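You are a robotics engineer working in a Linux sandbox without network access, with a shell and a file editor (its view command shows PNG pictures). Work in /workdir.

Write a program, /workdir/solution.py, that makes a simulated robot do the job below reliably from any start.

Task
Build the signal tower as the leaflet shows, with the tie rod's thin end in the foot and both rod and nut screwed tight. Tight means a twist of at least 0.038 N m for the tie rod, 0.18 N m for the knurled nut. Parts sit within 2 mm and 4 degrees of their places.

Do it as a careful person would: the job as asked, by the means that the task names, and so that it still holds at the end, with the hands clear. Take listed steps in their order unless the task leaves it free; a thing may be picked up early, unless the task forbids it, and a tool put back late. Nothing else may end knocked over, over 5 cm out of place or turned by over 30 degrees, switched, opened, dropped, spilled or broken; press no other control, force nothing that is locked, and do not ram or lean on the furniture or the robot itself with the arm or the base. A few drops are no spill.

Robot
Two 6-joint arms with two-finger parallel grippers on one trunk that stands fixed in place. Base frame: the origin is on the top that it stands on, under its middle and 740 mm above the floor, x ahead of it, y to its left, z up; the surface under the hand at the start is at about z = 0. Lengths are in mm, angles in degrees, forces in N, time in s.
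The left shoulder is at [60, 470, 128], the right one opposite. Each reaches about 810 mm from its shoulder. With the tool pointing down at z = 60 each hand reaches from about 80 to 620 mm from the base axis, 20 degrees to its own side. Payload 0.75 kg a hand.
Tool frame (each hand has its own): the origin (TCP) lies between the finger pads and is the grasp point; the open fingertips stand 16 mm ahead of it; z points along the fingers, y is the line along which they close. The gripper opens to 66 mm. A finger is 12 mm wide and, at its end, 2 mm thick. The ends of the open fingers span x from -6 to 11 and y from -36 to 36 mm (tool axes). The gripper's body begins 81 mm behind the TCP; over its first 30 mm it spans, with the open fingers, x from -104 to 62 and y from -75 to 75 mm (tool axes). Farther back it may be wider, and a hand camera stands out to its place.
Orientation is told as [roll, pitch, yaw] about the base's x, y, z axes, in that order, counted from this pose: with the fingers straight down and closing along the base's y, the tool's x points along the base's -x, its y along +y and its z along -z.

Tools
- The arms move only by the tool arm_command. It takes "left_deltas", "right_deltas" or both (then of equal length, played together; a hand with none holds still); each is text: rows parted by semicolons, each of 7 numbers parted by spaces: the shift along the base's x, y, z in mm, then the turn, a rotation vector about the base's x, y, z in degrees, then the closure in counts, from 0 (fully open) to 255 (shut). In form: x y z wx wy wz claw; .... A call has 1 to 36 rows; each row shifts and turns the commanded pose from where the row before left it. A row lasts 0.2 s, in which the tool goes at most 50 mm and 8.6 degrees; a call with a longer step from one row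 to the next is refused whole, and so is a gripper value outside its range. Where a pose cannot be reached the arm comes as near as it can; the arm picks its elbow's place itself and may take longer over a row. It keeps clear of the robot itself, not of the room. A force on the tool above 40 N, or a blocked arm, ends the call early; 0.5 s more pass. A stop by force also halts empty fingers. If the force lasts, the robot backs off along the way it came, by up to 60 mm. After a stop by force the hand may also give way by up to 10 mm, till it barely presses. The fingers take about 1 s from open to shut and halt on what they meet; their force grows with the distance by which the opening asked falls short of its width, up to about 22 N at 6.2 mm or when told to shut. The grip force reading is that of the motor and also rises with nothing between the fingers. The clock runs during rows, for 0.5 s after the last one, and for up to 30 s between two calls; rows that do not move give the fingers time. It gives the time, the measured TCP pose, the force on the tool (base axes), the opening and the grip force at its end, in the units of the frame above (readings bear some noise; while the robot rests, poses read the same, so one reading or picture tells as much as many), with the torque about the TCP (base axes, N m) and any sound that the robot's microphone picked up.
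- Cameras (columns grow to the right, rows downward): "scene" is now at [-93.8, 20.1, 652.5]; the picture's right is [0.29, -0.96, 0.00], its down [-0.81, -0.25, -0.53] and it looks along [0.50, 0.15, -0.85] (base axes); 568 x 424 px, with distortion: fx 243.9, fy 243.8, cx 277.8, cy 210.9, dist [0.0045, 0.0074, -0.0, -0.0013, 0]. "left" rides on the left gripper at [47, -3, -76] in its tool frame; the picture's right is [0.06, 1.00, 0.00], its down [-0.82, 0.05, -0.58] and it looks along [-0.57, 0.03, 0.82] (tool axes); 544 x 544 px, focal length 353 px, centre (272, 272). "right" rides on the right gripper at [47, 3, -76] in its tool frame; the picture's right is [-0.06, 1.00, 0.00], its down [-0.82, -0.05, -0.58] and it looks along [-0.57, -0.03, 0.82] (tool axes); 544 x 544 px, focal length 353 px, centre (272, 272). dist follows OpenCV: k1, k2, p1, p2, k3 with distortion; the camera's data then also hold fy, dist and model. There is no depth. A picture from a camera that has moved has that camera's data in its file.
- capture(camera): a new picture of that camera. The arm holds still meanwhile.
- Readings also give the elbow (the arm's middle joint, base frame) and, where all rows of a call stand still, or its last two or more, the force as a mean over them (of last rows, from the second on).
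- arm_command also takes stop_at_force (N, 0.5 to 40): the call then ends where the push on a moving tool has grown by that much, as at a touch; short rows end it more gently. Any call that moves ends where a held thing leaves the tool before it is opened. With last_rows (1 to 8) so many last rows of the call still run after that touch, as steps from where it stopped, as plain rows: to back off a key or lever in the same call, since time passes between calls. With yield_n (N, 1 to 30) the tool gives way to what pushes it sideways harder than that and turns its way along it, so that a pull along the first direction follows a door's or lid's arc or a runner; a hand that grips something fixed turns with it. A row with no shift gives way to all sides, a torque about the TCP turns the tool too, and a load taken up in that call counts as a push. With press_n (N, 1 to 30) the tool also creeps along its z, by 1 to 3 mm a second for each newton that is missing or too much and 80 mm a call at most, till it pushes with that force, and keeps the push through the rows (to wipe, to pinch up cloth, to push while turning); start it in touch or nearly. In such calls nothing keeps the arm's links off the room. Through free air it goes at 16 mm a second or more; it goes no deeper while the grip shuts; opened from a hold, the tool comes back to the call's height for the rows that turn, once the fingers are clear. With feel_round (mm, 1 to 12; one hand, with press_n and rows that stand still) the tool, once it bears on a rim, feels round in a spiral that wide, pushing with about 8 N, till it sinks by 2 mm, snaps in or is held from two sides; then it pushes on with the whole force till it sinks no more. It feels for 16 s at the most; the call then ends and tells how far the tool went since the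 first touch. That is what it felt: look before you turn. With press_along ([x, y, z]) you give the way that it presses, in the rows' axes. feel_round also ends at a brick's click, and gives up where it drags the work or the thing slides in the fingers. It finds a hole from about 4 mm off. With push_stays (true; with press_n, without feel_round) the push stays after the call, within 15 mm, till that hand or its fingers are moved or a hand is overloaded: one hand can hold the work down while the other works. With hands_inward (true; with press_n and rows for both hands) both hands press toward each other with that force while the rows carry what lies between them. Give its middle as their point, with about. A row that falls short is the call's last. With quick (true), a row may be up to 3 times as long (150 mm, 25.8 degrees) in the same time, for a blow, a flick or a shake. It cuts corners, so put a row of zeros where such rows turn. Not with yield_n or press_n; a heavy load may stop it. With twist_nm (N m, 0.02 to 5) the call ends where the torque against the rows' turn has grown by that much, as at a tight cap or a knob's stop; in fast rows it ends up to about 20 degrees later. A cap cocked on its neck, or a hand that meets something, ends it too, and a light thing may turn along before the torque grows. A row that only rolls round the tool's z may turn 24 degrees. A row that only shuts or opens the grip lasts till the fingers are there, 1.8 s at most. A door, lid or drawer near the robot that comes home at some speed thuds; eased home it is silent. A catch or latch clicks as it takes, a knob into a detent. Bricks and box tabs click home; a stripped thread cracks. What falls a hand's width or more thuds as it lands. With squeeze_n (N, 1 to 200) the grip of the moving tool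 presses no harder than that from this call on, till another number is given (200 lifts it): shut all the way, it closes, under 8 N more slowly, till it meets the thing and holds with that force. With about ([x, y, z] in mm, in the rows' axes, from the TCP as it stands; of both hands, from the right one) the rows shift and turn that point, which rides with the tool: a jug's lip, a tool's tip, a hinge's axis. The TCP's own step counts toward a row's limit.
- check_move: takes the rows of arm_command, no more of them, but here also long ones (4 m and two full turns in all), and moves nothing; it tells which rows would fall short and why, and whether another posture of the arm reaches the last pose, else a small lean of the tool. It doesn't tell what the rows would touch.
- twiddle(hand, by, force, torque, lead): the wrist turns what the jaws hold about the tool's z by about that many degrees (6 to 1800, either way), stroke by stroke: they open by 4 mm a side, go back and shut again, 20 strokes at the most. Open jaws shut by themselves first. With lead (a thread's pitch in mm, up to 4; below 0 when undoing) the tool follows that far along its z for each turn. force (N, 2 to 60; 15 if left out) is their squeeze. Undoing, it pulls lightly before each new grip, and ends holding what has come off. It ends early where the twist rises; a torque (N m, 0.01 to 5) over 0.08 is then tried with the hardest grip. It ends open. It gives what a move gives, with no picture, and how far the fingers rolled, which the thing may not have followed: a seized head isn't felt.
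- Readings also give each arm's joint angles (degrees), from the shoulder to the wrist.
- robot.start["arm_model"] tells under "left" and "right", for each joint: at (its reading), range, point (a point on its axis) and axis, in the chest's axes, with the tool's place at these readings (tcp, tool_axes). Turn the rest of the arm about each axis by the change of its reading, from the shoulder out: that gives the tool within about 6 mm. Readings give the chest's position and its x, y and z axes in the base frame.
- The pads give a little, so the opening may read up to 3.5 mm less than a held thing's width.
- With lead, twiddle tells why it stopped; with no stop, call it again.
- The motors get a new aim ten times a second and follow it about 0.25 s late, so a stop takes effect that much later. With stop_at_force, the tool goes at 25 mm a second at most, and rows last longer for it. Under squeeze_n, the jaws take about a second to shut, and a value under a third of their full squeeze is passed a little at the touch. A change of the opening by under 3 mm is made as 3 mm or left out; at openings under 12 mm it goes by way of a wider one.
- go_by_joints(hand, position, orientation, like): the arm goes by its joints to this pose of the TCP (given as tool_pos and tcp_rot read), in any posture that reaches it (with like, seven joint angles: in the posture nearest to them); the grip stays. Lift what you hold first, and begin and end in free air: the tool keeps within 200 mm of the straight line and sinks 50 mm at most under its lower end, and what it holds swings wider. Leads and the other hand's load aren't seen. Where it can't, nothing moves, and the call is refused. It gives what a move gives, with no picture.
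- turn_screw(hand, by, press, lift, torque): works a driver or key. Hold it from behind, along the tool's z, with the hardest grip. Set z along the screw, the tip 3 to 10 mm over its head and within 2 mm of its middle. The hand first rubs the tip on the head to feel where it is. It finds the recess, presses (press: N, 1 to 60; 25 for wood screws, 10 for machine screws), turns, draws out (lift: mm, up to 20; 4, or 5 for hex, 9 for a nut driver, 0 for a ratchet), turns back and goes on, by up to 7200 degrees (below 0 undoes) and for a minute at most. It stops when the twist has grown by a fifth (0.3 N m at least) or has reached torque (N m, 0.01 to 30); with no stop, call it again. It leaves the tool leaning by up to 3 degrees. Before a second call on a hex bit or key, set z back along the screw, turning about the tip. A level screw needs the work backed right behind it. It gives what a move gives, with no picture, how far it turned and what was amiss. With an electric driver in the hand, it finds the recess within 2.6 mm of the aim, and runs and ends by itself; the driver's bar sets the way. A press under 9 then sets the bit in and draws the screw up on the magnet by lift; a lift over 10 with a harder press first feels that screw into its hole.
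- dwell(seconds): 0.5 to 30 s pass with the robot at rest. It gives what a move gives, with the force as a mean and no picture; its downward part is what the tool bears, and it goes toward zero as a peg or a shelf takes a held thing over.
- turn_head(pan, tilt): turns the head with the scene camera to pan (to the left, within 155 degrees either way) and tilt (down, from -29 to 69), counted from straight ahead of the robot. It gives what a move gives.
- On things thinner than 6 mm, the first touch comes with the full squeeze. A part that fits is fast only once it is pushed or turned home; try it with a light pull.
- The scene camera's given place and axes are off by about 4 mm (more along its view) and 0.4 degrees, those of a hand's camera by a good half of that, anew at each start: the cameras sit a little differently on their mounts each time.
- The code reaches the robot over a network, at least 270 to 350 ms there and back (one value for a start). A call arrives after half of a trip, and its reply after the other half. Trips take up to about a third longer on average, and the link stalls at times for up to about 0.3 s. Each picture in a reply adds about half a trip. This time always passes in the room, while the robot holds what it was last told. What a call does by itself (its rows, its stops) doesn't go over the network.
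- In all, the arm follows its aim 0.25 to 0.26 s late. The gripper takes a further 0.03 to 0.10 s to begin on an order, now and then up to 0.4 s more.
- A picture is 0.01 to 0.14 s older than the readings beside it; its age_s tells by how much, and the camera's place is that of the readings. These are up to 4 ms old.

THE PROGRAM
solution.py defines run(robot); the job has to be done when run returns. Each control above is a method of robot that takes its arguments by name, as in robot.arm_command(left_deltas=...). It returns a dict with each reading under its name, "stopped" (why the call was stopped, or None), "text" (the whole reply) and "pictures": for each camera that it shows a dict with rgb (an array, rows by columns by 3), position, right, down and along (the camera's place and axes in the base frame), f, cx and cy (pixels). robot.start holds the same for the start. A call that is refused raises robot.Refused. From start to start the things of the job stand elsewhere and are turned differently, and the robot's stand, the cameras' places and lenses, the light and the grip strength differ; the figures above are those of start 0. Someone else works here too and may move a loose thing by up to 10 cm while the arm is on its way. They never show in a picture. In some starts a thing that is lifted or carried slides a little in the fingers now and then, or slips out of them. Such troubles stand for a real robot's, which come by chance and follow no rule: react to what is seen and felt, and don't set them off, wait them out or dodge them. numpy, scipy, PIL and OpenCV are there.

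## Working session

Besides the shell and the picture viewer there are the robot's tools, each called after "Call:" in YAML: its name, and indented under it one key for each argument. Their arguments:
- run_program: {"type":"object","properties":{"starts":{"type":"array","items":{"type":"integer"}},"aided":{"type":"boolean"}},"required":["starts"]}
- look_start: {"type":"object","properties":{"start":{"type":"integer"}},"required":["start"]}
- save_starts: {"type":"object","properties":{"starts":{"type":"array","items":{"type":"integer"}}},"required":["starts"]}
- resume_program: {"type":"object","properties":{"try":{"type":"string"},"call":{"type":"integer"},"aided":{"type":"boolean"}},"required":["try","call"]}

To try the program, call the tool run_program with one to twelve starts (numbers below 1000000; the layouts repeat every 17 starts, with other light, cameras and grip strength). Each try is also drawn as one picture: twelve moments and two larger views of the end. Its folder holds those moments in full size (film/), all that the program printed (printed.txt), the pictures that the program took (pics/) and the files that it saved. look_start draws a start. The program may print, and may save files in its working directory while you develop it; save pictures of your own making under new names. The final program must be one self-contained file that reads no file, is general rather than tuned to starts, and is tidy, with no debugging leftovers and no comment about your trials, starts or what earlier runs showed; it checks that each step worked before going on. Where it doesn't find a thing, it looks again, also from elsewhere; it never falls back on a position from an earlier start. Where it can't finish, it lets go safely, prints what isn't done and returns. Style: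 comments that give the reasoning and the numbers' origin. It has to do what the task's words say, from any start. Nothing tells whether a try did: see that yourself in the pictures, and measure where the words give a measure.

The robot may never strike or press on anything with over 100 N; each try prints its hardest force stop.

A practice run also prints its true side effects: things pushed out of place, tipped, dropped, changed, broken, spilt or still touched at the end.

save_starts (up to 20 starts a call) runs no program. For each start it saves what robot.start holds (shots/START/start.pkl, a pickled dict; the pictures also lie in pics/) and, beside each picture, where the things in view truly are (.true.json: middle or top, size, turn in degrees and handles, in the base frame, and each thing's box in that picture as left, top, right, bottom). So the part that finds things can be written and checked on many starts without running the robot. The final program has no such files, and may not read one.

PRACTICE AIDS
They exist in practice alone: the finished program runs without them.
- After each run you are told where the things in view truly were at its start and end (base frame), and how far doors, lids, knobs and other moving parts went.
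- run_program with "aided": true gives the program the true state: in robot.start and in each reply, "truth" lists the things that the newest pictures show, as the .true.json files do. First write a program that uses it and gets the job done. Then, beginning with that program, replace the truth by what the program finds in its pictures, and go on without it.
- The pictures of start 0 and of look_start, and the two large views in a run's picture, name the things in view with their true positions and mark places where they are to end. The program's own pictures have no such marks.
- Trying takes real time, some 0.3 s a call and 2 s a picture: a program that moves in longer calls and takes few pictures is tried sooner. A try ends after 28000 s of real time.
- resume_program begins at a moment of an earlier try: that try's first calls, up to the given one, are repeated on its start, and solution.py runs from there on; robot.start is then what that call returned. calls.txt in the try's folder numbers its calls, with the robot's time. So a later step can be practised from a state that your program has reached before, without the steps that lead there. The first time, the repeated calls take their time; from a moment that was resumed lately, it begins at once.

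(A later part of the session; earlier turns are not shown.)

```bash
cd /workdir; cat src/60_survey.py src/37_find.py
```

```text
# ---------------------------------------------------------------------------------- knowing where things are

class Survey(Workplace):
    """Keeps track of the tower and of the loose parts."""

    def __init__(self, robot):
        super().__init__(robot)
        self.tower = None                   # the pose of the foot's underside
        self.tower_is_lost = False          # whether the last look for it was in vain
        self.built = []                     # names of the parts that are on it
        self.done = []                      # and of those that are also screwed tight, if they need it
        self.attempts = 0                   # how often the held part has been tried on it
        self.turned = collections.Counter() # how far the rod and the nut have been turned
        self.twists = {}                    # and the twist that each of them took in the end
        self.parts = {}                     # the loose parts whose places are known, by name
        self.seen_in = {}                   # the view that last showed each of them
        self.rod_is_sure = False            # whether the loose rod has been seen well enough

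    # ---- the tower

    def set_tower(self, point):
        self.tower = shift([*point[:2], BOARD_TOP])
        top = max([FOOT.height] + [SEATS[name] + SHAPES[name].height for name in self.built[1:8]])
        self.room.things.update(base=(self.tower, FOOT.radius, 0, 18), stack=(self.tower, TIER.radius + 1, 0, top))
        self.room.things.pop("mast", None)
        if self.built:
            self.room.things["mast"] = (self.tower, NUT.radius if "nut" in self.built else ROD.radius, 0, ROD_TOP + 10)

    def add(self, name):
        """Count a part as on the tower."""
        self.built.append(name)
        self.turned[name] = 0
        self.set_tower(origin(self.tower))

    def tower_shape(self):
        """The tower as far as it is built; the shiny rod and the nut, whose heights vary, are left out."""
        return Shape.stack([(FOOT, 0)] + [(SHAPES[name], SEATS[name]) for name in self.built[1:8]])

    def see_tower(self, view):
        """Measure the tower in a view and return its pose: it is loose, so a touch or a person may move it."""
        shape, spread = self.tower_shape(), [3, 3, 1, 0.2]
        pose, score = fit_shape(shape, self.tower, [view], spread)
        for enough, steps in ((0.6, [0]), (0.45, np.arange(-90, 91, 30))):
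            if score < enough:
                places = shift(np.array([(x, y, 0) for x in steps for y in steps])) @ self.tower
                pose, score = best_of([(pose, score)] + locate(shape, places, view, 20, spread))
        trace("tower", round(score, 2), origin(pose) - origin(self.tower), axis_of(pose)[:2] * 57.3)  # dev
        self.tower_is_lost = score < 0.4
        if self.tower_is_lost:
            raise Failed("the tower was not seen")
        moved = norm(origin(pose) - origin(self.tower))
        self.set_tower(origin(pose))
        if moved > 12:                                      # too far for the moves that were planned
            raise Failed(f"the tower stands {moved:.0f} mm from where it was")
        return pose

    def find_tower(self):
        """Look for the tower with a free hand, from high above the place where it stood."""
        points = origin(self.tower) + np.r_[circle(12) * 60, circle(12) * 120]
        self.see_tower(self.watch(points, np.ones(len(points)), 330, 410, 40))

    def is_seated(self, name, view):
        """Whether the view shows the named part where it should be on the tower, rather than caught higher up."""
        shape, seat = SHAPES[name], SEATS[name] + THREAD * (name == "nut")
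        (pose, score), (_, caught) = (locate(shape, [self.tower @ shift(Z * (seat + up))], view, 4, [2, 2, 1.5, 0.3])[0] for up in (0, 6))
        trace("seated", name, round(score, 2), round(caught, 2), has_colour(view, name, pose))  # dev
        return score > max(0.4, caught - 0.1) and has_colour(view, name, pose)

    def find_kit(self):
        """Find the board and the foot with the scene camera."""
        for pan, tilt in ((0, 62), (0, 50), (20, 58), (-20, 58)):
            self.read(self.robot.turn_head(pan=pan, tilt=tilt))
            board, foot, score = find_board(View(self.robot.capture(camera="scene")["pictures"]["scene"], self.casts["scene"]))
            if score > 0.25:
                return board, origin(foot)
        raise Failed("the board and the foot were not found")

    def calibrate(self, arm):
        """Look at the board from many postures until the arm's model is good; returns the views."""
        board, foot, side = origin(self.room.board), origin(self.tower), Y * arm.side
        # First the board's far end and its near edge, which fix all six ways a camera can be off; then the foot.
        aims = [(board + 60 * X + 300 * side, 300, 20), (board - 120 * X + 300 * side, 300, 20), (board - 120 * X + 130 * side, 300, 20),
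                (board + 70 * X + 130 * side, 300, 20), (foot, 240, 35), (foot, 200, 40), (foot, 260, 40)]
        views = []
        for target, distance, slant in aims * 2:
            qs = self.viewpoints(arm, np.tile(target, (600, 1)), 0.9 * distance, 1.1 * distance, slant)
            qs = qs[np.argsort(np.abs(qs - arm.q).max(1))[:40]]
            # The posture about which the model knows least, without going far for it.
            gains = [np.linalg.slogdet(arm.expect_camera(q)[1])[1] - np.abs(q - arm.q).max() / 25 for q in qs]
            if gains:
                self.travel(arm, qs[np.argmax(gains)])
                views.append(self.look(arm))
            for view in views:
                view.pose = arm.camera(view.q, arm.errors)
            if self.landmark is None and len(arm.sightings) >= 4 and target is foot:
                with contextlib.suppress(Failed):           # the next view of the foot will serve as well
                    self.see_tower(views[-1])
                    self.set_tower(origin(fit_shape(FOOT, self.tower, views[2:], [2, 2, 0.05, 0.02])[0]))
                    self.landmark = self.tower
            if len(arm.sightings) >= len(aims) and self.landmark is not None:
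                self.park(arm)
                return views
        raise Failed(f"the {arm.name} camera could not be calibrated on the board")

    def prepare(self):
        """Find the board, which fixes the frame of the whole job, calibrate both arms on it and find the parts."""
        self.landmark = None
        self.room.board = find_board(View(self.robot.start["pictures"]["scene"], self.casts["scene"]))[0]
        for arm in self.arms:
            self.park(arm)
        self.room.board, foot = self.find_kit()
        self.set_tower(foot)
        for k, point in enumerate(apply(self.room.board, np.array(RESTS_AT))):
            self.room.things[f"rest {k}"] = (along(point + Z * 20, X @ self.room.board[:3, :3].T), 8, -17, 17)
        views = [view for arm in self.arms for view in self.calibrate(arm)]
        self.landmark = None
        self.scan(views)
        self.search("rod", views)

    # ---- the loose parts

    def note(self, name, pose, view=None):
        self.parts[name], self.seen_in[name] = Part(SHAPES[name], pose), view and self.uncluttered(view, name)
        self.room.put(name, *self.parts[name])
        trace("found", name, apply(inv(self.room.board), SHAPES[name].middle(pose)[None])[0], round(angle(axis_of(pose), Z)))  # dev

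    def forget(self, name):
        if name in self.parts:
            self.hint = SHAPES[name].middle(self.parts.pop(name).pose)
            del self.room.things[name]

    def forget_all(self):
        for name in self.parts:
            del self.room.things[name]
        self.parts = {}

    def missing(self):
        return [name for name in SEARCH_ORDER if name not in self.parts and name not in self.built]

    def uncluttered(self, view, wanted=None):
        """A copy of the view without the robot, the leaflet, the tower and the known parts other than the wanted one."""
        view = view.copy()
        for name, (pose, radius, low, high) in self.room.things.items():
            if name != wanted and not name.startswith("rest"):
                for z in np.arange(low, high, 100.0):       # in pieces, as the top may lie behind the camera
                    view.hide(cylinder_hull(pose, radius + 2, z, min(z + 100, high)))
        for arm in self.arms:
            view.hide(cylinder_hull(shift(origin(arm.nominal_base) * [1, 1, 0]), 112, 0, 130))
        view.hide(apply(self.room.board, LEAFLET))
        return view

    def scan(self, views):
        """Look through pictures for the parts that are missing."""
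        board, names = self.room.board, [name for name in self.missing() if name != "rod"]
        spots = [(*spot, view) for view in views for spot in likely_spots(self.uncluttered(view), names)] if names else []
        for name in names:
            best = (0.6, None, None)
            for _, _, point, view in sorted((spot for spot in spots if spot[0] == name), key=lambda spot: -spot[1]):
                clear = self.uncluttered(view)
                if best[0] < 0.75 and clear.sees(clear.project(point[None]))[0]:
                    pose, score = recognise(name, clear, point, board)
                    middle = SHAPES[name].middle(pose)[None]
                    if score > best[0] and has_colour(clear, name, pose) and clear.sees(clear.project(middle))[0]:
                        best = (score, pose, view)
            if best[1] is not None:
                self.note(name, *best[1:])
        if "rod" not in self.built and not ("rod" in self.parts and self.rod_is_sure):
            for view in reversed(views):
                pose, score, sure = find_rod(self.uncluttered(view, "rod"), board)
                if score > 0.4 and (sure or "rod" not in self.parts or len(views) == 1):
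                    self.note("rod", pose, view)
                    self.rod_is_sure = sure
                    if sure:
                        break

    def search(self, name, views=()):
        """Look round until the named part is known, and the others too if a few looks will do: they are in the way."""
        points = GRID[::10, ::10].reshape(-1, 3)
        points = points[(self.room.distance(points, ("floor", *self.parts)) > 5) & (norm(np.abs(points[:, :2]) - SHOULDER[:2]) > 130)]
        weights = np.exp(-np.maximum(off_board(self.room.board, points), 0) / 60)
        if self.hint is not None:
            weights += 30 * np.exp(-(norm((points - self.hint)[:, :2]) / 100) ** 2)
        for view in views:
            weights[view.shows(points)] *= 0.1
        second_looks = 0
        for attempt in range(20):
            if name == "rod" and name in self.parts and not self.rod_is_sure:
                # Only a part of it may have been seen, so look at its line well beyond both ends.
                line = apply(self.parts[name].pose, np.linspace(-40, ROD.height + 40, 15)[:, None] * Z)
                view = self.watch(line, np.ones(len(line)), 230, 300, 20)
                self.forget(name)
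                second_looks += 1
            elif name not in self.parts or self.missing() and attempt < 8:
                view = self.watch(points, weights)
            else:
                return
            self.scan([view])
            self.rod_is_sure |= second_looks > 4            # an end may be hidden from all sides
            weights[view.shows(points)] *= 0.1
            if attempt == 12 and name not in self.parts:    # another part may have been taken for it, or noted in its place
                self.forget_all()
        raise Failed(f"the {name} was not found")

    def confirm(self, name, view):
        """Measure a part anew in a close view; if it is no longer there, forget it and look for it in that view."""
        shape, pose = self.parts[name]
        middle, clear = shape.middle(pose), self.uncluttered(view, name)
        if shape is ROD:
            # This view does not show both ends, so only the rod's line is taken from it.
            seen, score, _ = find_rod(clear, self.room.board)
            way = axis_of(seen) * np.sign(axis_of(seen) @ axis_of(pose))
            now = origin(seen) + way * ((middle - origin(seen)) @ way)
            there = score > 0.2 and norm(now - middle) < 4 and angle(way, axis_of(pose)) < 3
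            seen = along(now - way * ROD.height / 2, way)
        else:
            seen, score = recognise(name, clear, middle, self.room.board, self.seen_in.pop(name))
            there = score > 0.45 and norm(shape.middle(seen) - middle) < 12
        trace("confirm", name, round(score, 2), shape.middle(seen) - middle, there)  # dev
        if there:
            self.note(name, seen, view)
        else:
            self.forget(name)
            self.scan([view])
        return there


# ---------------------------------------------------------------------------------- finding the parts

Part = collections.namedtuple("Part", "shape pose")

# How a part can rest, as (lean, number of headings): level, on the board's edge, on its side, upside down.
RESTS = [(0, 1), (17, 6), (33, 10), (90, 60), (163, 6), (180, 1)]
# Hue, its tolerance and the least saturation; wood has the nut's hue and the mat the blue tier's, but paler.
COLOURS = {"red": (357, 13, 0.45), "orange": (23, 10, 0.58), "green": (138, 25, 0.35), "blue": (222, 14, 0.5), "nut": (45, 12, 0.5)}
# The coloured parts come first: their white insides would pass for a white part.
SEARCH_ORDER = [*COLOURS, "buzzer", "white", "cover", "rod"]
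LOOKALIKES = {"white": "cover", "cover": "white"}
# The work top within the arms' reach as a map of 2 mm cells, at about the parts' mid height.
GRID = np.stack(np.meshgrid(np.arange(-60, 560, 2.0), np.arange(-520, 520, 2.0), [22.0]), -1)[:, :, 0]


def off_board(board, points):
    """How far the points lie outside the board's edge; < 0 on the board."""
    return (np.abs(apply(inv(board), points)[..., :2]) - BOARD_HALF).max(-1)


def floor(board, points):
    """The height of what lies under the points: the board or the table."""
    return np.where(off_board(board, points) < 0, BOARD_TOP, 0.0)


def colour_mask(view, name):
    """The free pixels that have the named part's colour."""
    hue, saturation, value = view.hsv
    if name in COLOURS:
        middle, tolerance, least = COLOURS[name]
        mask = (np.abs(wrap(hue - middle)) < tolerance) & (saturation > least)
    else:
        mask = (saturation < 0.2) & ((value < 0.62 * view.brightness) == (name == "buzzer"))
    return mask.astype(np.float32) * view.free


def has_colour(view, name, pose):
    """Whether the named part's colour shows at this pose; a coloured tier may be mostly white from above."""
    inside = view.inside(SHAPES[name].hull(pose, -2))
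    return (colour_mask(view, name) * inside).sum() > (0.22 if name in COLOURS else 0.65) * inside.sum() + 20


def likely_spots(view, names):
    """A few (name, likelihood, point) where these parts may lie: the colour is right, and edges run all ways."""
    pixels = view.project(GRID).astype(np.float32)
    free = view.sees(pixels)
    if not free.any():
        return
    x, y, width, height = cv2.boundingRect(free.astype(np.uint8))
    grid, pixels, free = (m[y:y + height, x:x + width] for m in (GRID, pixels, free))
    image, shown = cv2.remap(view.image, pixels, None, cv2.INTER_LINEAR), view.shows(grid)
    gx, gy = (cv2.Sobel(image, -1, *order, scale=1 / 8) for order in ((1, 0), (0, 1)))
    tensor = np.stack([(a * b).sum(2) for a, b in ((gx, gx), (gx, gy), (gy, gy))], -1)
    strength = tensor[..., 0] + tensor[..., 2]
    tensor *= (free * strength / (strength ** 2 + 0.02 ** 4))[..., None]    # all edges over the grain count alike
    for name in names:
        sigma = SHAPES[name].radius / 3.5
        xx, xy, yy = cv2.split(cv2.GaussianBlur(tensor, (0, 0), sigma))
        colour = cv2.GaussianBlur(cv2.remap(colour_mask(view, name), pixels, None, cv2.INTER_LINEAR), (0, 0), sigma)
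        likelihood = (xx + yy - np.hypot(xx - yy, 2 * xy)) * np.minimum(colour, 0.7) * shown
        for _ in range(3):
            row, column = np.unravel_index(likelihood.argmax(), likelihood.shape)
            if likelihood[row, column] > 0.1:
                yield name, likelihood[row, column], grid[row, column]
            cv2.circle(likelihood, (int(column), int(row)), int(3 * sigma), 0, -1)


def merit(view, name, pose, score):
    """How well a fit agrees with a picture: its score, how much of the edges at its place are its
    own, and how little of its colour lies beside it."""
    shape, own = SHAPES[name], np.zeros_like(view.free)
    own[view.index(view.project(shape.edges(pose, view, 2)[0]))] = 1
    own = cv2.dilate(own, cv2.getStructuringElement(cv2.MORPH_ELLIPSE, (7, 7)))
    edges = view.edge_maps.max(0) * view.inside(shape.hull(pose, 1))
    colour = colour_mask(view, name) * view.inside(shape.hull(pose, 6)) * (name in COLOURS)
    stray = (colour * (1 - view.inside(shape.outline(pose)))).sum() / (colour.sum() + 1)
    return score + 0.8 * (edges * own).sum() / (edges.sum() + 1) - stray


def best_rest(name, view, point, board, earlier):
    """Try each way of resting near the point; returns the merit, score and pose of the best.

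    earlier, a view or None, is asked as well: from two sides a lean or a flip shows best.
    """
    fits, shape, ground = [], SHAPES[name], floor(board, point[None])[0]
    for lean, count in RESTS:
        c, s = np.abs([np.cos(np.radians(lean)), np.sin(np.radians(lean))])
        middle = view.on_plane(view.project(point[None]), ground * (1 - s * c) + shape.radius * s * 0.9 + shape.height / 2 * c)[0]
        poses = shift(middle) @ turn(2, np.arange(count) * 360 / count) @ turn(1, lean) @ shift(-Z * shape.height / 2)
        for pose, score in locate(shape, poses, view, 1.1 * shape.radius, [3, 3, 3, 6], 2 + count // 12):
            merits = [merit(view, name, pose, score)]
            if earlier:
                merits.append(merit(earlier, name, *fit_shape(shape, pose, [earlier], [1.5, 1.5, 1.5, 1.5], (4, 2, 2))))
            # A part leans only where its middle overhangs the board's edge, and is seldom not upright.
            lean = angle(axis_of(pose), Z)
            odd = 0.22 * (6 < lean % 90 < 84 and off_board(board, shape.middle(pose)[None])[0] < -6) + 0.04 * (lean > 60)
            fits.append((np.mean(merits) - odd, score, pose))
    return max(fits, key=lambda fit: fit[0])


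def recognise(name, view, point, board, earlier=None):
    """The pose and score of the named part if it lies near the point; the score is 0 for its lookalike."""
    own, score, pose = best_rest(name, view, point, board, earlier)
    if score > 0.4 and name in LOOKALIKES and best_rest(LOOKALIKES[name], view, point, board, earlier)[0] > own:
        score = 0.0
    return pose, score


def find_rod_top(view, expected):
    """The middle of the standing rod's end face, an even disc 3 mm in radius, up to 2.5 mm from the expected pose."""
    image = view.flat(view.image, expected, (13, 13), 0.1)
    slope = np.sqrt(sum((cv2.Sobel(image, -1, *order, scale=1 / 8) ** 2).sum(2) for order in ((1, 0), (0, 1))))
    radius = np.hypot(*np.mgrid[-40:41, -40:41]) / 10
    rim, face = np.abs(radius - 3) < 0.2, radius < 2.5
    template = (rim / rim.sum() - 1.5 * face / face.sum()).astype(np.float32)
    # The face may be lighter or darker than its chamfer, so all slopes over the grain count alike.
    votes = cv2.matchTemplate(slope / (slope + 0.003), template, cv2.TM_CCORR)
    return apply(expected, np.r_[(np.array(cv2.minMaxLoc(votes)[3]) - (len(votes) - 1) / 2) / 10, 0][None])[0]


def steel(view, board):
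    """How much each pixel looks like the rod (0 to 1): grey on the mat, or darker or lighter than the table round it.

    Edges do not serve here: the shiny rod's highlights are sharper than its outline.
    """
    rgb = cv2.GaussianBlur(view.rgb, (0, 0), 0.7)
    pixels = np.indices(view.free.shape)[::-1].reshape(2, -1).T
    outside = off_board(board, view.on_plane(pixels, BOARD_TOP)).reshape(view.free.shape)
    tones, light = warmth(rgb), np.clip(rgb[..., 1], 0, 255).astype(np.uint8)
    mat = (outside < -8) & (view.free > 0)
    on_mat = (tones - np.median(tones[mat])) / 0.1 - 0.2 if mat.any() else 0
    on_table = np.abs(np.log((light + 10.0) / (cv2.medianBlur(light, 51) + 10.0))) / 0.3 - 0.2
    unlike = np.clip(on_mat * mat + on_table * (outside > 14), 0, 1) * (tones < 0.08)
    # What is hidden counts as half steel, so that a sliver of a finger next to its mask makes no rod.
    return np.where(view.free, unlike, 0.5).astype(np.float32)


def match_rod(view, image, plane, headings, size, cell):
    """Lay the rod's outline on a map of the plane; returns the best match and the pose of the rod's middle, x along it."""
    x, y = np.meshgrid(np.arange(-108, 108.1, cell), np.arange(-10, 10.1, cell))
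    corners = ROD.sections[0][1:-1]
    radius = np.interp(x + ROD.height / 2, corners[:, 1], corners[:, 0], left=-cell, right=-cell)
    body = np.clip((radius - np.abs(y)) / cell + 0.5, 0, 1)
    template = ((body * 1.7 - 0.7) / body.sum()).astype(np.float32)
    matches = []
    for frame in plane @ turn(2, headings):
        votes = cv2.matchTemplate(view.flat(image, frame, size, cell), template, cv2.TM_CCORR)
        _, best, _, at = cv2.minMaxLoc(votes)
        matches.append((best, frame @ shift(np.r_[(np.array(at) - (np.array(votes.shape[::-1]) - 1) / 2) * cell, 0])))
    return max(matches, key=lambda match: match[0])


def in_slot(board, rod):
    """Whether the rod lies in its rests with both ends free: only there, over the bare mat, can they be told apart."""
    return norm(ROD.middle(rod) - origin(board @ shift(SLOT))) < 10


def find_rod(view, board):
    """The lying rod's pose, how well it matches (0.8 in full view), and whether no other view would tell more."""
    image, middle = steel(view, board), view.on_plane(view.centre[None], 15)[0]
    _, pose = match_rod(view, image, shift(middle), np.arange(0, 180, 2.5), (620, 440), 2)

    def at_height(height):
        return shift(view.on_plane(view.project(origin(pose)[None]), height)[0] - origin(pose)) @ pose

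    slot = inv(board @ shift(SLOT)) @ at_height(SLOT[2])
    on_rests = abs(slot[0, 3]) < 6 and abs(slot[1, 3]) < 100 and abs(slot[0, 0]) < 0.06
    pose = at_height(SLOT[2] if on_rests else floor(board, origin(pose)[None])[0] + ROD.radius)
    (worse, _), (score, pose) = sorted((match_rod(view, image, pose, way + np.arange(-2, 2.1, 0.25), (240, 30), 0.5)
                                        for way in (0, 180)), key=lambda match: match[0])
    pose = pose @ turn(1, 90) @ shift(-Z * ROD.height / 2)
    ends = apply(pose, np.array([[0, 0, -6], [0, 0, ROD.height + 6]]))
    whole = view.sees(view.project(ends)).all() and norm(ends - origin(view.pose)).max() < 380
    # The thin end lacks about a hundredth of the outline's area, so a third of that is a clear lead.
    return pose, score, whole and (score - worse > 0.003 or not in_slot(board, pose))
```

```bash
cd /workdir; cat src/30_view.py src/35_kit.py
```

```text
# ---------------------------------------------------------------------------------- pictures

def colour_cast(picture):
    """A camera's tint, from the robot's own neutral black: it fills a tenth or more of any picture."""
    pixels = cv2.blur(picture["rgb"], (5, 5)).reshape(-1, 3).astype(float)
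    grey = pixels[np.argsort(pixels.sum(1))[len(pixels) // 50:len(pixels) // 8]].mean(0)
    return grey / grey.mean()


def warmth(rgb):
    """Red against blue: about -0.17 on the board's mat, 0 on grey and 0.25 on wood."""
    return (rgb[..., 0] - rgb[..., 2]) / (rgb[..., 0] + rgb[..., 2] + 30)


class View:
    """A picture, freed of its tint, with its camera's pose (columns: right, down, along)."""

    def __init__(self, picture, cast):
        self.raw, self.cast = np.ascontiguousarray(picture["rgb"], np.uint8), cast.astype(np.float32)
        self.focal = np.array([picture["f"], picture.get("fy", picture["f"])])
        self.centre = np.array([picture["cx"], picture["cy"]]) - 0.5
        if "dist" in picture:
            self.raw = cv2.undistort(self.raw, self.lens, np.array(picture["dist"], float))
        u, _, vt = np.linalg.svd(np.array([picture[k] for k in ("right", "down", "along")], float).T)
        self.pose = shift(np.array(picture["position"], float))
        self.pose[:3, :3] = u @ vt
        # The root evens out the contrast of edges in light and dark places.
        self.image = cv2.GaussianBlur(np.sqrt(self.rgb / 255), (0, 0), 0.8)
        self.free = np.ones(self.raw.shape[:2], np.uint8)

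    @property
    def rgb(self):
        return self.raw / self.cast

    @property
    def lens(self):
        return np.array([[self.focal[0], 0, self.centre[0]], [0, self.focal[1], self.centre[1]], [0, 0, 1]])

    def project(self, points, pose=None):
        """Pixels of the points; those behind the camera land far outside the picture."""
        c = apply(inv(self.pose if pose is None else pose), points)
        return np.where(c[..., 2:] > 15, c[..., :2] / np.maximum(c[..., 2:], 15) * self.focal + self.centre, -1e4)

    def on_plane(self, pixels, height):
        rays = np.c_[(pixels - self.centre) / self.focal, np.ones(len(pixels))] @ self.pose[:3, :3].T
        eye = origin(self.pose)
        return eye + rays * ((height - eye[2]) / np.minimum(rays[:, 2], -1e-3))[:, None]

    def flat(self, image, plane, size, cell):
        """A map of the plane's xy, size mm wide round its origin, filled from an image of this view."""
        count = np.round(np.array(size) / cell).astype(int)
        to_camera = (inv(self.pose) @ plane @ shift(np.r_[-(count - 1) / 2 * cell, 0]))[:3, [0, 1, 3]] * [cell, cell, 1]
        return cv2.warpPerspective(image, self.lens @ to_camera, tuple(count), flags=cv2.INTER_LINEAR | cv2.WARP_INVERSE_MAP)

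    def index(self, pixels):
        height, width = self.free.shape
        i = np.clip(np.round(pixels), 0, [width - 1, height - 1]).astype(int)
        return i[..., 1], i[..., 0]

    def sees(self, pixels):
        inside = ((pixels > 4) & (pixels < np.array(self.free.shape[::-1]) - 5)).all(-1)
        return inside & (self.free[self.index(pixels)] > 0)

    def shows(self, points, pose=None):
        """Which points lie near and steep enough below the camera, and 25 mm inside the free picture."""
        ray = origin(self.pose if pose is None else pose)[..., None, :] - points
        margin = cv2.distanceTransform(np.pad(self.free, 1), cv2.DIST_L2, 3)[1:-1, 1:-1][self.index(self.project(points, pose))]
        return (margin * norm(ray) > 25 * self.focal[0]) & (norm(ray) < 420) & (ray[..., 2] > 0.7 * norm(ray))

    def copy(self):
        """The same picture with a mask of its own."""
        view = copy.copy(self)
        view.free = self.free.copy()
        return view

    def inside(self, points):
        """A mask of the free pixels in the convex hull of the points."""
        mask, pixels = np.zeros_like(self.free), self.project(points)
        pixels = pixels[pixels[:, 0] > -1e4]
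        if len(pixels) > 2:
            cv2.fillConvexPoly(mask, cv2.convexHull(np.round(pixels).astype(np.int32)), 1)
        return mask & self.free

    def hide(self, points):
        self.free -= self.inside(points)

    def brightness(self):
        """That of the mat or the table, which fill most of the picture and are about equally bright in blue."""
        return np.percentile(self.rgb[::4, ::4, 2], 75) / 255

    def hsv(self):
        return cv2.split(cv2.cvtColor(self.image ** 2, cv2.COLOR_RGB2HSV))

    def edge_maps(self):
        """For each of eight directions, how clear an edge across it lies at or next to each pixel (0 to 1)."""
        gx, gy = (cv2.Sobel(self.image, -1, *order, scale=1 / 8) for order in ((1, 0), (0, 1)))
        xx, xy, yy = (cv2.GaussianBlur((a * b).sum(2), (0, 0), 0.6) for a, b in ((gx, gx), (gx, gy), (gy, gy)))
        maps = []
        for c, s, _ in circle(16)[:8].tolist():
            across = c * c * xx + 2 * c * s * xy + s * s * yy
            ahead, behind = (cv2.warpAffine(across, np.array([[1, 0, k * c], [0, 1, k * s]]), across.shape[::-1]) for k in (-1, 1))
            # Only the ridge counts, and only within 27 degrees of the direction.
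            ridge = np.sqrt(np.maximum(across - 4 * (xx + yy - across), 0)) * (across >= np.maximum(ahead, behind))
            clear = np.clip((ridge - 0.006) / 0.014, 0, 1)
            maps.append(cv2.GaussianBlur(cv2.dilate(clear, np.ones((3, 3))), (0, 0), 0.7))
        return np.array(maps)

    def slide(self, points, tangents, reach):
        """The shift, up to reach pixels, at which most of the points lie on edges of their direction,
        and that share of them."""
        pixels = self.project(points)
        ahead = self.project(points + 0.1 * tangents) - pixels
        directions = np.round(np.arctan2(-ahead[:, 0], ahead[:, 1]) * 8 / np.pi).astype(int) % 8
        seen = self.sees(pixels)
        votes = np.zeros((2 * reach + 1, 2 * reach + 1), np.float32)
        for k, (u, v) in zip(directions[seen].tolist(), (np.round(pixels[seen]).astype(int) - reach).tolist()):
            window = self.edge_maps[k, max(v, 0):v + 2 * reach + 1, max(u, 0):u + 2 * reach + 1]
            votes[max(-v, 0):, max(-u, 0):][:window.shape[0], :window.shape[1]] += window
        return np.array(np.unravel_index(votes.argmax(), votes.shape))[::-1] - reach, votes.max() / (seen.sum() + 10)

    def snap(self, points, tangents, reach, kind="edge"):
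        """Look across each point, up to reach pixels off, for any "edge", a thin bright "line", or
        the blue mat on the tangent's left with "wood" or something "dark" on its right.

        Returns which points are in sight, which found one, and their pixels and normals.
        """
        pixels = self.project(points)
        ahead = unit(self.project(points + 0.1 * tangents) - pixels)
        normals = ahead[:, ::-1] * [1, -1]
        t = np.arange(-reach - 2, reach + 2.01, 0.5)
        samples = pixels[:, None] + t[:, None] * normals[:, None]
        profile = sum(cv2.remap(self.image, (samples + k * ahead[:, None]).astype(np.float32), None, cv2.INTER_CUBIC,
                                borderMode=cv2.BORDER_REPLICATE) for k in (-1, 0, 1)) / 3
        slope = profile[:, 5:-3] - profile[:, 3:-5]
        curve = strength = norm(slope)
        if kind == "line":
            light = profile.sum(2)
            curve = light[:, 4:-4]
            strength = (curve - np.maximum(light[:, :-8], light[:, 8:])) * 0.75
        elif kind != "edge":
            beside, mat = profile[:, :-8], profile[:, 8:]
            if kind == "wood":
                right_kind = (beside[..., 0] > beside[..., 1]) & (beside[..., 1] > beside[..., 2] + 0.01)
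            else:
                right_kind = beside[..., 2] < 0.9 * mat[..., 2]
            strength = np.where(right_kind & (mat[..., 2] > mat[..., 0] + 0.02), strength * 0.6, 0)
        t = t[4:-4]
        peaks = np.zeros_like(curve)
        peaks[:, 1:-1] = np.where((curve[:, 1:-1] >= curve[:, :-2]) & (curve[:, 1:-1] > curve[:, 2:]), strength[:, 1:-1], 0)
        # Of the clear peaks the nearest wins; 0.012 is about three times the pictures' grain.
        k = np.clip((np.clip(peaks, 0, 0.05) ** 0.7 * np.exp(-(t / reach) ** 2)).argmax(1), 1, len(t) - 2)
        rows = np.arange(len(k))
        a, b, c = curve[rows, k - 1], curve[rows, k], curve[rows, k + 1]
        off = t[k] + 0.5 * np.clip((a - c) / (2 * (a - 2 * b + c) - 1e-9), -1, 1)
        seen = self.sees(pixels)
        return seen, seen & (peaks[rows, k] > 0.012), pixels + normals * off[:, None], normals


def descend(distances, x, prior, scale, rounds=3):
    """Robust Gauss-Newton on pixel distances, with prior as the information about x = 0.

    Returns x, the distances left and the information that they hold.
    """
    for _ in range(rounds):
        r, J = jacobian(distances, x)
        weight = 1 / (1 + (r / scale) ** 2) ** 2
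        H = J.T @ (J * weight[:, None])
        x = x - np.linalg.solve(H + prior, J.T @ (weight * r) + prior @ x)
    return x, distances(x), H


class Shape:
    """A turned part: its sections as (radius, height) corners, the circular edges that show well,
    and the cylinders (radius, from, to) whose outline shows. Heights count from its underside."""

    def __init__(self, sections, rings, walls):
        self.sections = [np.array(section, float) for section in sections]
        self.rings, self.walls = rings, walls
        self.radius, self.height = np.vstack(self.sections).max(0)
        solid = np.zeros((int(self.height * 4) + 18, int(self.radius * 4) + 10), np.uint8)     # 0.25 mm cells
        for section in self.sections:
            cv2.fillPoly(solid, [np.round((section + [0, 2]) * 4).astype(np.int32)], 1)
        self.solid = cv2.erode(solid, np.ones((5, 5), np.uint8)) > 0

    @staticmethod
    def stack(parts):
        """One shape from several on a common axis, given as (shape, height of its underside)."""
        return Shape([section + [0, z] for shape, z in parts for section in shape.sections],
                     [(r, h + z) for shape, z in parts for r, h in shape.rings],
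                     [(r, low + z, high + z) for shape, z in parts for r, low, high in shape.walls])

    def middle(self, pose):
        return origin(pose) + axis_of(pose) * self.height / 2

    def hull(self, pose, margin=0.0):
        return cylinder_hull(pose, self.radius + margin, -margin, self.height + margin)

    def outline(self, pose):
        """Points whose hull is the tightest round the part."""
        return apply(pose, np.vstack([circle(24) * r + Z * z for r, z in np.vstack(self.sections)]))

    def edges(self, pose, view, spacing=4.0):
        """Points about spacing pixels apart on the edges that the view can see, with their tangents."""
        eye = apply(inv(pose), origin(view.pose)[None])[0]
        step = spacing * norm(eye - Z * self.height / 2) / view.focal[0]
        points, tangents = [], []
        for r, z in self.rings:
            a = np.linspace(0, 2 * np.pi, int(np.clip(2 * np.pi * r / step, 10, 100)), endpoint=False)
            points.append(np.c_[r * np.cos(a), r * np.sin(a), z + 0 * a])
            tangents.append(np.c_[-np.sin(a), np.cos(a), 0 * a])
        out = np.hypot(eye[0], eye[1])
        for r, low, high in self.walls:
            if out > 1.3 * r:
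                z = np.linspace(low, high, int(np.clip((high - low) * out / norm(eye) / step, 1, 60)) + 2)[1:-1]
                for a in np.arctan2(eye[1], eye[0]) + np.arccos(r / out) * np.array([-1, 1]):
                    points.append(np.c_[r * np.cos(a) + 0 * z, r * np.sin(a) + 0 * z, z])
                    tangents.append(np.tile(Z, (len(z), 1)))
        points, tangents = np.vstack(points), np.vstack(tangents)
        rays = points[:, None] + unit(eye - points)[:, None] * np.r_[1:8:0.7, 8:np.hypot(2 * self.radius, self.height):2.5][:, None]
        r = np.minimum(np.hypot(rays[..., 0], rays[..., 1]) * 4 + 0.5, self.solid.shape[1] - 1).astype(int)
        z = np.clip((rays[..., 2] + 2) * 4 + 0.5, 0, self.solid.shape[0] - 1).astype(int)
        visible = ~self.solid[z, r].any(1)
        return apply(pose, points[visible]), tangents[visible] @ pose[:3, :3].T


def fit_shape(shape, pose, views, spread, reaches=(6, 3, 2)):
    """Move a shape until its edges lie on those in the views.

    spread tells how far off the pose may be: mm along its x, y and z, then degrees of lean.
    Returns the pose and its score: the share of its visible edges that the pictures bear out.
    """
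    pivot = pose @ shift(Z * shape.height / 2)
    prior = np.diag(np.r_[spread[:3], spread[3], spread[3]] ** -2.0)

    def moved(x):
        return pivot @ twist(np.r_[x, 0]) @ shift(-Z * shape.height / 2)

    x = np.zeros(5)
    for reach in reaches:
        matches, in_sight = [], 0
        for view in views:
            points, tangents = shape.edges(moved(x), view)
            if len(points):
                seen, found, pixels, normals = view.snap(points, tangents, reach)
                matches.append((view, apply(inv(moved(x)), points[found]), pixels[found], normals[found]))
                in_sight += seen.sum()
        if sum(len(m[1]) for m in matches) < 12:
            return pose, 0.0

        def distances(x):
            return np.concatenate([((v.project(apply(moved(x), p)) - at) * n).sum(1) for v, p, at, n in matches])

        x, r, _ = descend(distances, x, prior, max(reach / 3, 0.6))
    return moved(x), (np.abs(r) < 0.8).sum() / in_sight


def best_of(fits):
    return max(fits, key=lambda fit: fit[1])


def locate(shape, poses, view, reach, spread, tries=3):
    """Try a shape in each of the poses, slid level by up to reach mm, and fit the most promising.

    Returns their poses and scores.
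    """
    trials = []
    for pose in poses:
        middle = shape.middle(pose)
        scale = view.focal[0] / norm(middle - origin(view.pose))
        offset, share = view.slide(*shape.edges(pose, view, 5), int(reach * scale) + 1)
        trials.append((share, shift(view.on_plane(view.project(middle[None]) + offset, middle[2])[0] - middle) @ pose))
    trials.sort(key=lambda trial: -trial[0])
    return [fit_shape(shape, pose, [view], spread, (3, 2, 2)) for _, pose in trials[:tries]]


# ---------------------------------------------------------------------------------- the kit

# All sizes of the kit are measured in hand-camera pictures taken from many sides.
BOARD_TOP = 9.0
BOARD_HALF = np.array([140.0, 320.0])           # the wood; its short side runs along the board's x
MAT_HALF = np.array([134.0, 314.05])            # the blue mat on it
LINE_HALF = np.array([128.85, 308.8])           # the thin white line on the mat
SLOT = np.array([106.0, -178.0, 25.0])          # the middle of a rod that lies in the board's two wooden rests
RESTS_AT = [SLOT * [1, 1, 0] + Y * y for y in (52, -76)]
# The leaflet's corners, with 60 mm to spare on either side: it stands loose behind the board.
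LEAFLET = np.array([(x, y, z) for x, z in ((172, 0), (275, 265), (370, 0)) for y in (-270, 270)], float)

FOOT = Shape([[(0, 0), (57.8, 0), (57.8, 14.6), (14, 17.6), (14, 33.5), (25, 33.5), (25.1, 54), (22, 54), (21.1, 52.8),
               (21.1, 47.6), (4.2, 47.6), (3, 46.5), (3, 35), (0, 35)]],
             [(57.82, 2), (57.84, 14.6), (25.1, 54), (21.1, 52.8), (21.07, 47.6), (3, 46.5), (25, 33.5)], [(25.05, 34, 53)])
TIER = Shape([[(7, 0), (20, 0), (20.5, 6), (25, 6), (25, 33), (22, 33), (21, 32), (21, 27), (4.35, 27), (4.35, 3)]],
             [(25, 33), (20.96, 32), (16.85, 27.3), (7.3, 27.1), (4.35, 26.7), (25, 6.2), (20, 0)], [(25, 7, 32)])
BUZZER = Shape(TIER.sections, [(24.9, 33), (20.9, 32.1), (20.9, 27.2), (4.3, 26.75), (24.9, 6.2), (20, 0)], [(24.9, 7, 32)])
COVER = Shape([[(7, 0), (20, 0), (20.5, 5.7), (25, 5.7), (25.1, 15), (21, 19), (4.35, 19), (4.35, 3)]],
              [(21, 19), (25.1, 15), (25, 5.7), (4.1, 19), (20, 0)], [(25.05, 6, 15)])
NUT = Shape([[(4.2, 0), (8.5, 0), (8.5, 5), (12.6, 5), (12.6, 16), (4.2, 16)]],
            [(12.6, 16), (4.15, 16), (12.55, 5.2), (8.5, 0), (4.2, 0)], [(12.6, 6, 15), (8.5, 0.5, 4.5)])
ROD = Shape([[(0, 0), (1.7, 0), (2.85, 1.3), (2.85, 9), (4, 9), (4, 186.7), (3.8, 203.2), (3.1, 204), (0, 204)]],
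            [(2.85, 1.3), (4, 9), (3.9, 186.7), (3.75, 203.2)], [(4, 10, 186), (2.85, 2, 8), (3.8, 188, 202)])

# The leaflet's order, and where each part's underside ends up above the foot's: the rod's shoulder
# comes down on the floor of the foot's recess, and each tier adds 27 mm.
SHAPES = {"rod": ROD, "buzzer": BUZZER, "white": TIER, "blue": TIER, "green": TIER, "orange": TIER, "red": TIER,
          "cover": COVER, "nut": NUT}
SEATS = dict(zip(SHAPES, [38.6, 48, 75, 102, 129, 156, 183, 210.3, 229.3]))
HOLE = 47.6                                     # height of the floor in which the foot's thread begins
ROD_TOP = SEATS["rod"] + ROD.height
THREAD = 6.0                                    # both threads run down by six turns of 1 mm


def rectangle(half, height, step):
    """Points round a rectangle, and the outward normal at each."""
    points, normals = [], []
    for k in (0, 1):
        t = np.arange(-half[1 - k] + step, half[1 - k] - step / 2, step)
        for out in np.eye(3)[k] * np.array([[-1], [1]]):
            points.append(out * half[k] + t[:, None] * np.eye(3)[1 - k] + Z * height)
            normals.append(np.tile(out, (len(t), 1)))
    return np.vstack(points), np.vstack(normals)


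def foot_outline(foot, eye):
    """Points where the foot's base borders on the mat as seen from the eye, and normals that lead off the mat."""
    out = circle(60)
    facing = out @ (eye - origin(foot)) > FOOT.radius
    return origin(foot) + out * FOOT.radius + Z * np.where(facing, 2, 14.6)[:, None], -out


def border_score(view, tones, poses, points, normals, width):
    """How well the mat ends at the points, for each of several camera poses."""
    on, off = (view.project(points + k * width * normals, poses) for k in (-1, 1))
    step = np.clip(tones[view.index(off)] - tones[view.index(on)], -0.12, 0.12) / 0.12
    return ((step - 0.3) * (view.sees(on) & view.sees(off))).sum(-1)


def find_board(view):
    """The poses of the board and of the foot on it in a scene picture, good to a few millimetres."""
    tones = warmth(cv2.GaussianBlur(view.rgb, (0, 0), 1.5))

    def search(pose, points, normals, spans, width):
        grid = np.meshgrid(*[np.arange(-span, span + 1e-6, step) for span, step in spans])
        poses = pose @ shift(np.stack([grid[0].ravel(), grid[1].ravel(), 0 * grid[0].ravel()], 1)) @ turn(2, grid[2].ravel())
        scores = border_score(view, tones, inv(poses) @ view.pose, points, normals, width)
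        return poses[scores.argmax()], scores.max() / len(points)

    border = rectangle(MAT_HALF, BOARD_TOP, 25)
    board, _ = search(shift([280, 0, 0]), *border, [(200, 20), (240, 20), (24, 4)], 20)
    board, board_score = search(board, *border, [(24, 4), (24, 4), (4, 1)], 10)
    board, _ = search(board, *rectangle(MAT_HALF, BOARD_TOP, 8), [(4, 1), (4, 1), (1, 0.2)], 3)
    foot = board @ shift(Z * BOARD_TOP)
    foot, foot_score = search(foot, *foot_outline(np.eye(4), origin(inv(foot) @ view.pose)), [(84, 6), (264, 6), (0, 1)], 12)
    foot, _ = search(foot, *foot_outline(np.eye(4), origin(inv(foot) @ view.pose)), [(8, 1), (8, 1), (0, 1)], 5)
    return board, foot, min(board_score, foot_score)


def register(view, covariance, board, foot, rng):
    """Measure a hand camera's pose from the board's lines and, if given, the foot.

    view.pose and covariance tell what to expect. Returns the pose and its information matrix, or
    None where the picture shows too little of them.
    """
    expected, prior = view.pose, inv(covariance * 4)
    eye = origin(expected)

    def steep(points, normals):
        """Those points of the board that are seen from 30 degrees above it or more."""
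        points, normals = apply(board, points), normals @ board[:3, :3].T
        keep = unit(eye - points)[:, 2] > 0.5
        return points[keep], normals[keep]

    borders = {"wood": steep(*rectangle(MAT_HALF, BOARD_TOP - 0.2, 6))}
    if foot is not None:
        borders["dark"] = foot_outline(foot, eye)
    points, normals = (np.concatenate(part)[::2] for part in zip(*borders.values()))
    borders["line"] = steep(*rectangle(LINE_HALF, BOARD_TOP, 6))
    if view.sees(view.project(points)).sum() < 10:
        return None

    # Far off, the mat's colour leads the way: draw poses, keep the best and draw closer round them.
    x, spread = np.zeros(6), covariance * 2
    doubt = np.sqrt(np.trace(covariance[3:, 3:])) * 4.5 + np.sqrt(np.trace(covariance[:3, :3]))      # mm on the board
    tones = warmth(cv2.GaussianBlur(view.rgb, (0, 0), 1.5))
    for width in (w for w in (24, 16, 10, 6, 4, 3) if w < 1.5 * doubt):
        draws = rng.multivariate_normal(x, spread, 1000)
        scores = border_score(view, tones, expected @ twist(draws), points, normals, width)
        best = draws[np.argsort(np.einsum("ni,ij,nj->n", draws, prior, draws) - scores)[:40]]
        x, spread = best.mean(0), 1.5 * np.cov(best.T) + 0.03 * spread

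    # The white line and the foot's rings have neighbours a few pixels off, so they come in last.
    trial = copy.copy(view)
    for reach in (14, 8, 5, 3, 2, 2):
        trial.pose = expected @ twist(x)
        matches = []
        for kind, (points, outward) in borders.items():
            if len(points) and kind != ("line" if reach > 3 else "dark"):
                seen, found, pixels, normals = trial.snap(points, np.cross(Z, outward), reach, kind)
                # A true stretch of edge lies about equally far off at neighbouring points.
                off = ((pixels - trial.project(points)) * normals).sum(1)
                alike = sum(np.roll(found, k) & (np.abs(np.roll(off, k) - off) < 0.5 + reach / 10) for k in (-2, -1, 1, 2))
                matches.append((points, seen, found & (alike >= 2), pixels, normals))
        if foot is not None and reach <= 3:
            points, tangents = FOOT.edges(foot, trial, 6)
            matches.append((points, *trial.snap(points, tangents, reach)))
        points, seen, found, pixels, normals = (np.concatenate(m) for m in zip(*matches))
        points, pixels, normals = points[found], pixels[found], normals[found]
        x, r, H = descend(lambda x: ((view.project(points, expected @ twist(x)) - pixels) * normals).sum(1),
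                          x, prior, max(reach / 2.5, 0.7))
    good = (np.abs(r) < 0.7).sum()
    if good < max(40, 0.45 * seen.sum(), 0.8 * found.sum()):
        return None
    return expected @ twist(x), H
```

```bash
cd /workdir; cat dev/ed.py; cat dev/final.sh dev/stub.sh; cat dev/faults.json; cat dev/faults.py dev/go.py; cat shots/0/pics/*scene*.true.json | head -c 3000
```

```text
def sub(f,*pairs):
    f='/workdir/src/'+f; s=open(f).read()
    for a,b in zip(pairs[::2],pairs[1::2]):
        assert s.count(a)==1,(f,a,s.count(a)); s=s.replace(a,b)
    open(f,'w').write(s)
def block(f,start,end,new):
    f='/workdir/src/'+f; s=open(f).read(); assert s.count(start)==1,(f,start); i=s.index(start); j=s.index(end,i) if end else len(s)
    open(f,'w').write(s[:i]+new+s[j:])
#!/bin/bash
cd /workdir; cat src/[0-9]*.py | grep -v '# dev$' > solution.py; python3 dev/lint.py solution.py; md5sum solution.py
#!/bin/bash
cd /workdir; sh dev/build.sh; printf "import sys; sys.path.insert(0,'/workdir/dev')\nfrom go import run\n" > solution.py
{"83": [["lift", "rod", 50], ["stop_screw", "rod"]], "86": [["over", "rod", 10], ["stop_screw", "rod"]], "87": [["carry", "rod", 0.8], ["stop_screw", "rod"]], "88": [["lift", "rod", 15], ["stop_screw", "rod"]], "89": [["lift", "rod", 10], ["stop_screw", "rod"]], "90": [["lift", "rod", 70], ["stop_screw", "rod"]]}import os,re,json,numpy as np, tower as t
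from tower import *
from hooks import trace
class Stop(Exception): pass
def install():
    try: plan=json.load(open('/workdir/dev/faults.json')).get(re.search(r'start(\d+)',os.getcwd())[1],[])
    except Exception: plan=[]
    rng=np.random.default_rng(int(re.search(r'start(\d+)',os.getcwd())[1]))
    def due(when,name):
        for f in plan:
            if f[:2]==[when,name]: plan.remove(f); trace('#### FAULT',f); return f[2:] or [None]
    def drop(w,arm):
        load=arm.load; arm.load=None; w.grip(arm,min(66,2*load.shape.radius+20)); w.read(w.robot.dwell(seconds=1)); arm.load=load; w.grip(arm,0); print('fault: did not drop')
    J=t.Job; take,fit,insert,thread,planf,screw=J.take,J.fit,J.insert_rod,J.thread,J.plan_fitting,J.screw
    def take2(w,arm,name,path):
        take(w,arm,name,path)
        if f:=due('lift',name):
            a=rng.uniform(0,6.28); w.straight(arm,shift(np.array([np.cos(a),np.sin(a),0])*(f[0] or 0))@arm.tool()); drop(w,arm)
        if f:=due('carry',name):
            h=w.plan_fitting(arm,name,arm.load.pose); q=arm.joints(holding_at(arm,w.tower,h,fitting_way(name)[0]))
            route=find_route(arm.q,q,lambda qs:w.clearance(arm,qs,above=45),w.rng); qs=np.vstack([joint_line(a,b,1.0) for a,b in zip([arm.q]+route,route)])
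            w.travel(arm,qs[int(len(qs)*f[0])]); drop(w,arm)
        if f:=due('swing',name):
            arm.load=Part(arm.load.shape,shift([f[1],0,f[2]])@turn(1,f[0])@arm.load.pose)
        if f:=due('tower',name):
            a=rng.uniform(0,6.28); w.set_tower(origin(w.tower)+np.array([np.cos(a),np.sin(a),0])*f[0])
    def insert2(w,arm,heading):
        if f:=due('over','rod'):
            w.straight(arm,holding_at(arm,w.tower,heading,np.array([f[0],0,HOLE+30]))); drop(w,arm)
        insert(w,arm,heading)
    def thread2(w,arm,name,heading):
        if due('over',name): drop(w,arm)
        if f:=due('top',name):
            w.straight(arm,holding_at(arm,w.tower,heading,np.array([f[0],0,ROD_TOP+5]))); drop(w,arm)
        thread(w,arm,name,heading)
    def screw2(w,name):
        if f:=due('screw',name):
            a=rng.uniform(0,6.28); w.set_tower(origin(w.tower)+np.array([np.cos(a),np.sin(a),0])*f[0])
        if due('stop_screw',name): raise Stop
        screw(w,name)
    def flip(w):
        w.note('rod',w.parts['rod'].pose@shift(Z*ROD.height)@turn(0,180))
    def fit2(w,name):
        if due('flip',name): flip(w)
        if due('ends',name):
            for tag in ('thick','thin'):
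                if tag=='thick': flip(w)
                arm=w.fetch('rod'); h=w.plan_fitting(arm,'rod',arm.load.pose)
                w.travel(arm,arm.joints(holding_at(arm,w.tower,h,fitting_way('rod')[0])))
                for k in range(5):
                    w.face_tower(w.other(arm),HOLE+15,h+[0,0,25,-25,50][k]); t.keep(w,[w.look(w.other(arm)),w.look(arm)],tag)
                if tag=='thin': raise Stop
                w.park(w.other(arm)); arm.load=Part(ROD,squared(arm.load.pose@shift(Z*ROD.height)@turn(0,180))); w.put_down(arm,'rod')
        fit(w,name)
        if due('stop',name): raise Stop
    J.take,J.fit,J.insert_rod,J.thread,J.screw=take2,fit2,insert2,thread2,screw2
import os
os.environ['OMP_NUM_THREADS']='1'; os.environ['OPENBLAS_NUM_THREADS']='1'
from harness import *
import hooks, tower, faults
faults.install()
def run(robot):
    robot=Proxy(robot); hooks.S['robot']=robot; t0=time.process_time()
    try:
        if robot.start['time_s']>0:
            w=hooks.thaw(pickle.load(open(open('/workdir/dev/resume.txt').read().strip(),'rb'))); w.robot=robot; w.__dict__.setdefault("twists",{}); hooks.S['n']=w.call; w.read(robot.start)
        else:
            w=tower.Job(robot); w.persist(w.prepare); hooks.mark(w,'prepared')
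        try: w.build()
        except faults.Stop: print('STOP',w.built,w.reply['time_s']); return
        except (tower.Failed,robot.Refused) as e: print('GIVING UP',e); hooks.trace(traceback.format_exc())
        w.withdraw(); print('END',len(w.done),{k:round(float(v),3) for k,v in w.twists.items()},w.reply['time_s'],'cpu',round(time.process_time()-t0))
    except Exception as e:
        print('FAILED',repr(e)); hooks.trace(traceback.format_exc())
    finally: robot.save()
{"time_s": 0.0, "things": [{"name": "buzzer", "centre": [192.0, -181.0, 26.0], "size": [50.0, 50.0, 33.0], "yaw": 104.0, "tilt": 0, "foot_top_z": [9.0, 42.0], "box": [372, 257, 396, 279]}, {"name": "white lamp tier", "centre": [387.0, 143.0, 26.0], "size": [50.0, 50.0, 33.0], "yaw": 0.0, "tilt": 0, "foot_top_z": [9.0, 42.0], "box": [277, 174, 293, 192]}, {"name": "blue lamp tier", "centre": [276.0, -146.0, 26.0], "size": [50.0, 50.0, 33.0], "yaw": -109.0, "tilt": 0, "foot_top_z": [9.0, 42.0], "box": [362, 226, 383, 246]}, {"name": "green lamp tier", "centre": [147.0, 282.0, 26.0], "size": [50.0, 50.0, 33.0], "yaw": 152.0, "tilt": 0, "foot_top_z": [9.0, 42.0], "box": [203, 225, 224, 246]}, {"name": "orange lamp tier", "centre": [321.0, 271.0, 26.0], "size": [50.0, 50.0, 33.0], "yaw": -134.0, "tilt": 0, "foot_top_z": [9.0, 42.0], "box": [232, 180, 249, 198]}, {"name": "red lamp tier", "centre": [124.0, 196.0, 26.0], "size": [50.0, 50.0, 33.0], "yaw": 111.0, "tilt": 0, "foot_top_z": [9.0, 42.0], "box": [229, 241, 249, 262]}, {"name": "tower cover", "centre": [158.0, -103.0, 19.0], "size": [50.0, 50.0, 19.0], "yaw": -56.0, "tilt": 0, "foot_top_z": [9.0, 28.0], "box": [341, 263, 361, 283]}, {"name": "tie rod", "centre": [366.0, -158.0, 25.0], "size": [8.0, 8.0, 204.0], "yaw": 0.0, "tilt": 90, "foot_top_z":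 [20.0, 30.0], "box": [345, 203, 415, 222]}, {"name": "knurled nut", "centre": [326.0, -223.0, 17.0], "size": [26.0, 26.0, 16.0], "yaw": 97.0, "tilt": 0, "foot_top_z": [9.0, 25.0], "box": [395, 225, 406, 235]}, {"name": "signal tower leaflet", "centre": [527.0, 17.0, 133.0], "size": [420.0, 193.0, 265.0], "yaw": -90.0, "tilt": 0, "foot_top_z": [0.0, 265.0], "box": [265, 73, 433, 201]}, {"name": "tower kit board", "centre": [260.0, 20.0, 13.0], "size": [640.0, 280.0, 25.0], "yaw": -90.0, "tilt": 0, "foot_top_z": [0.0, 25.0], "box": [193, 171, 427, 312]}, {"name": "tower foot", "centre": [215.0, 20.0, 36.0], "size": [116.0, 116.0, 54.0], "yaw": -90.0, "tilt": 0, "foot_top_z": [9.0, 63.0], "box": [289, 222, 331, 262]}]}
```

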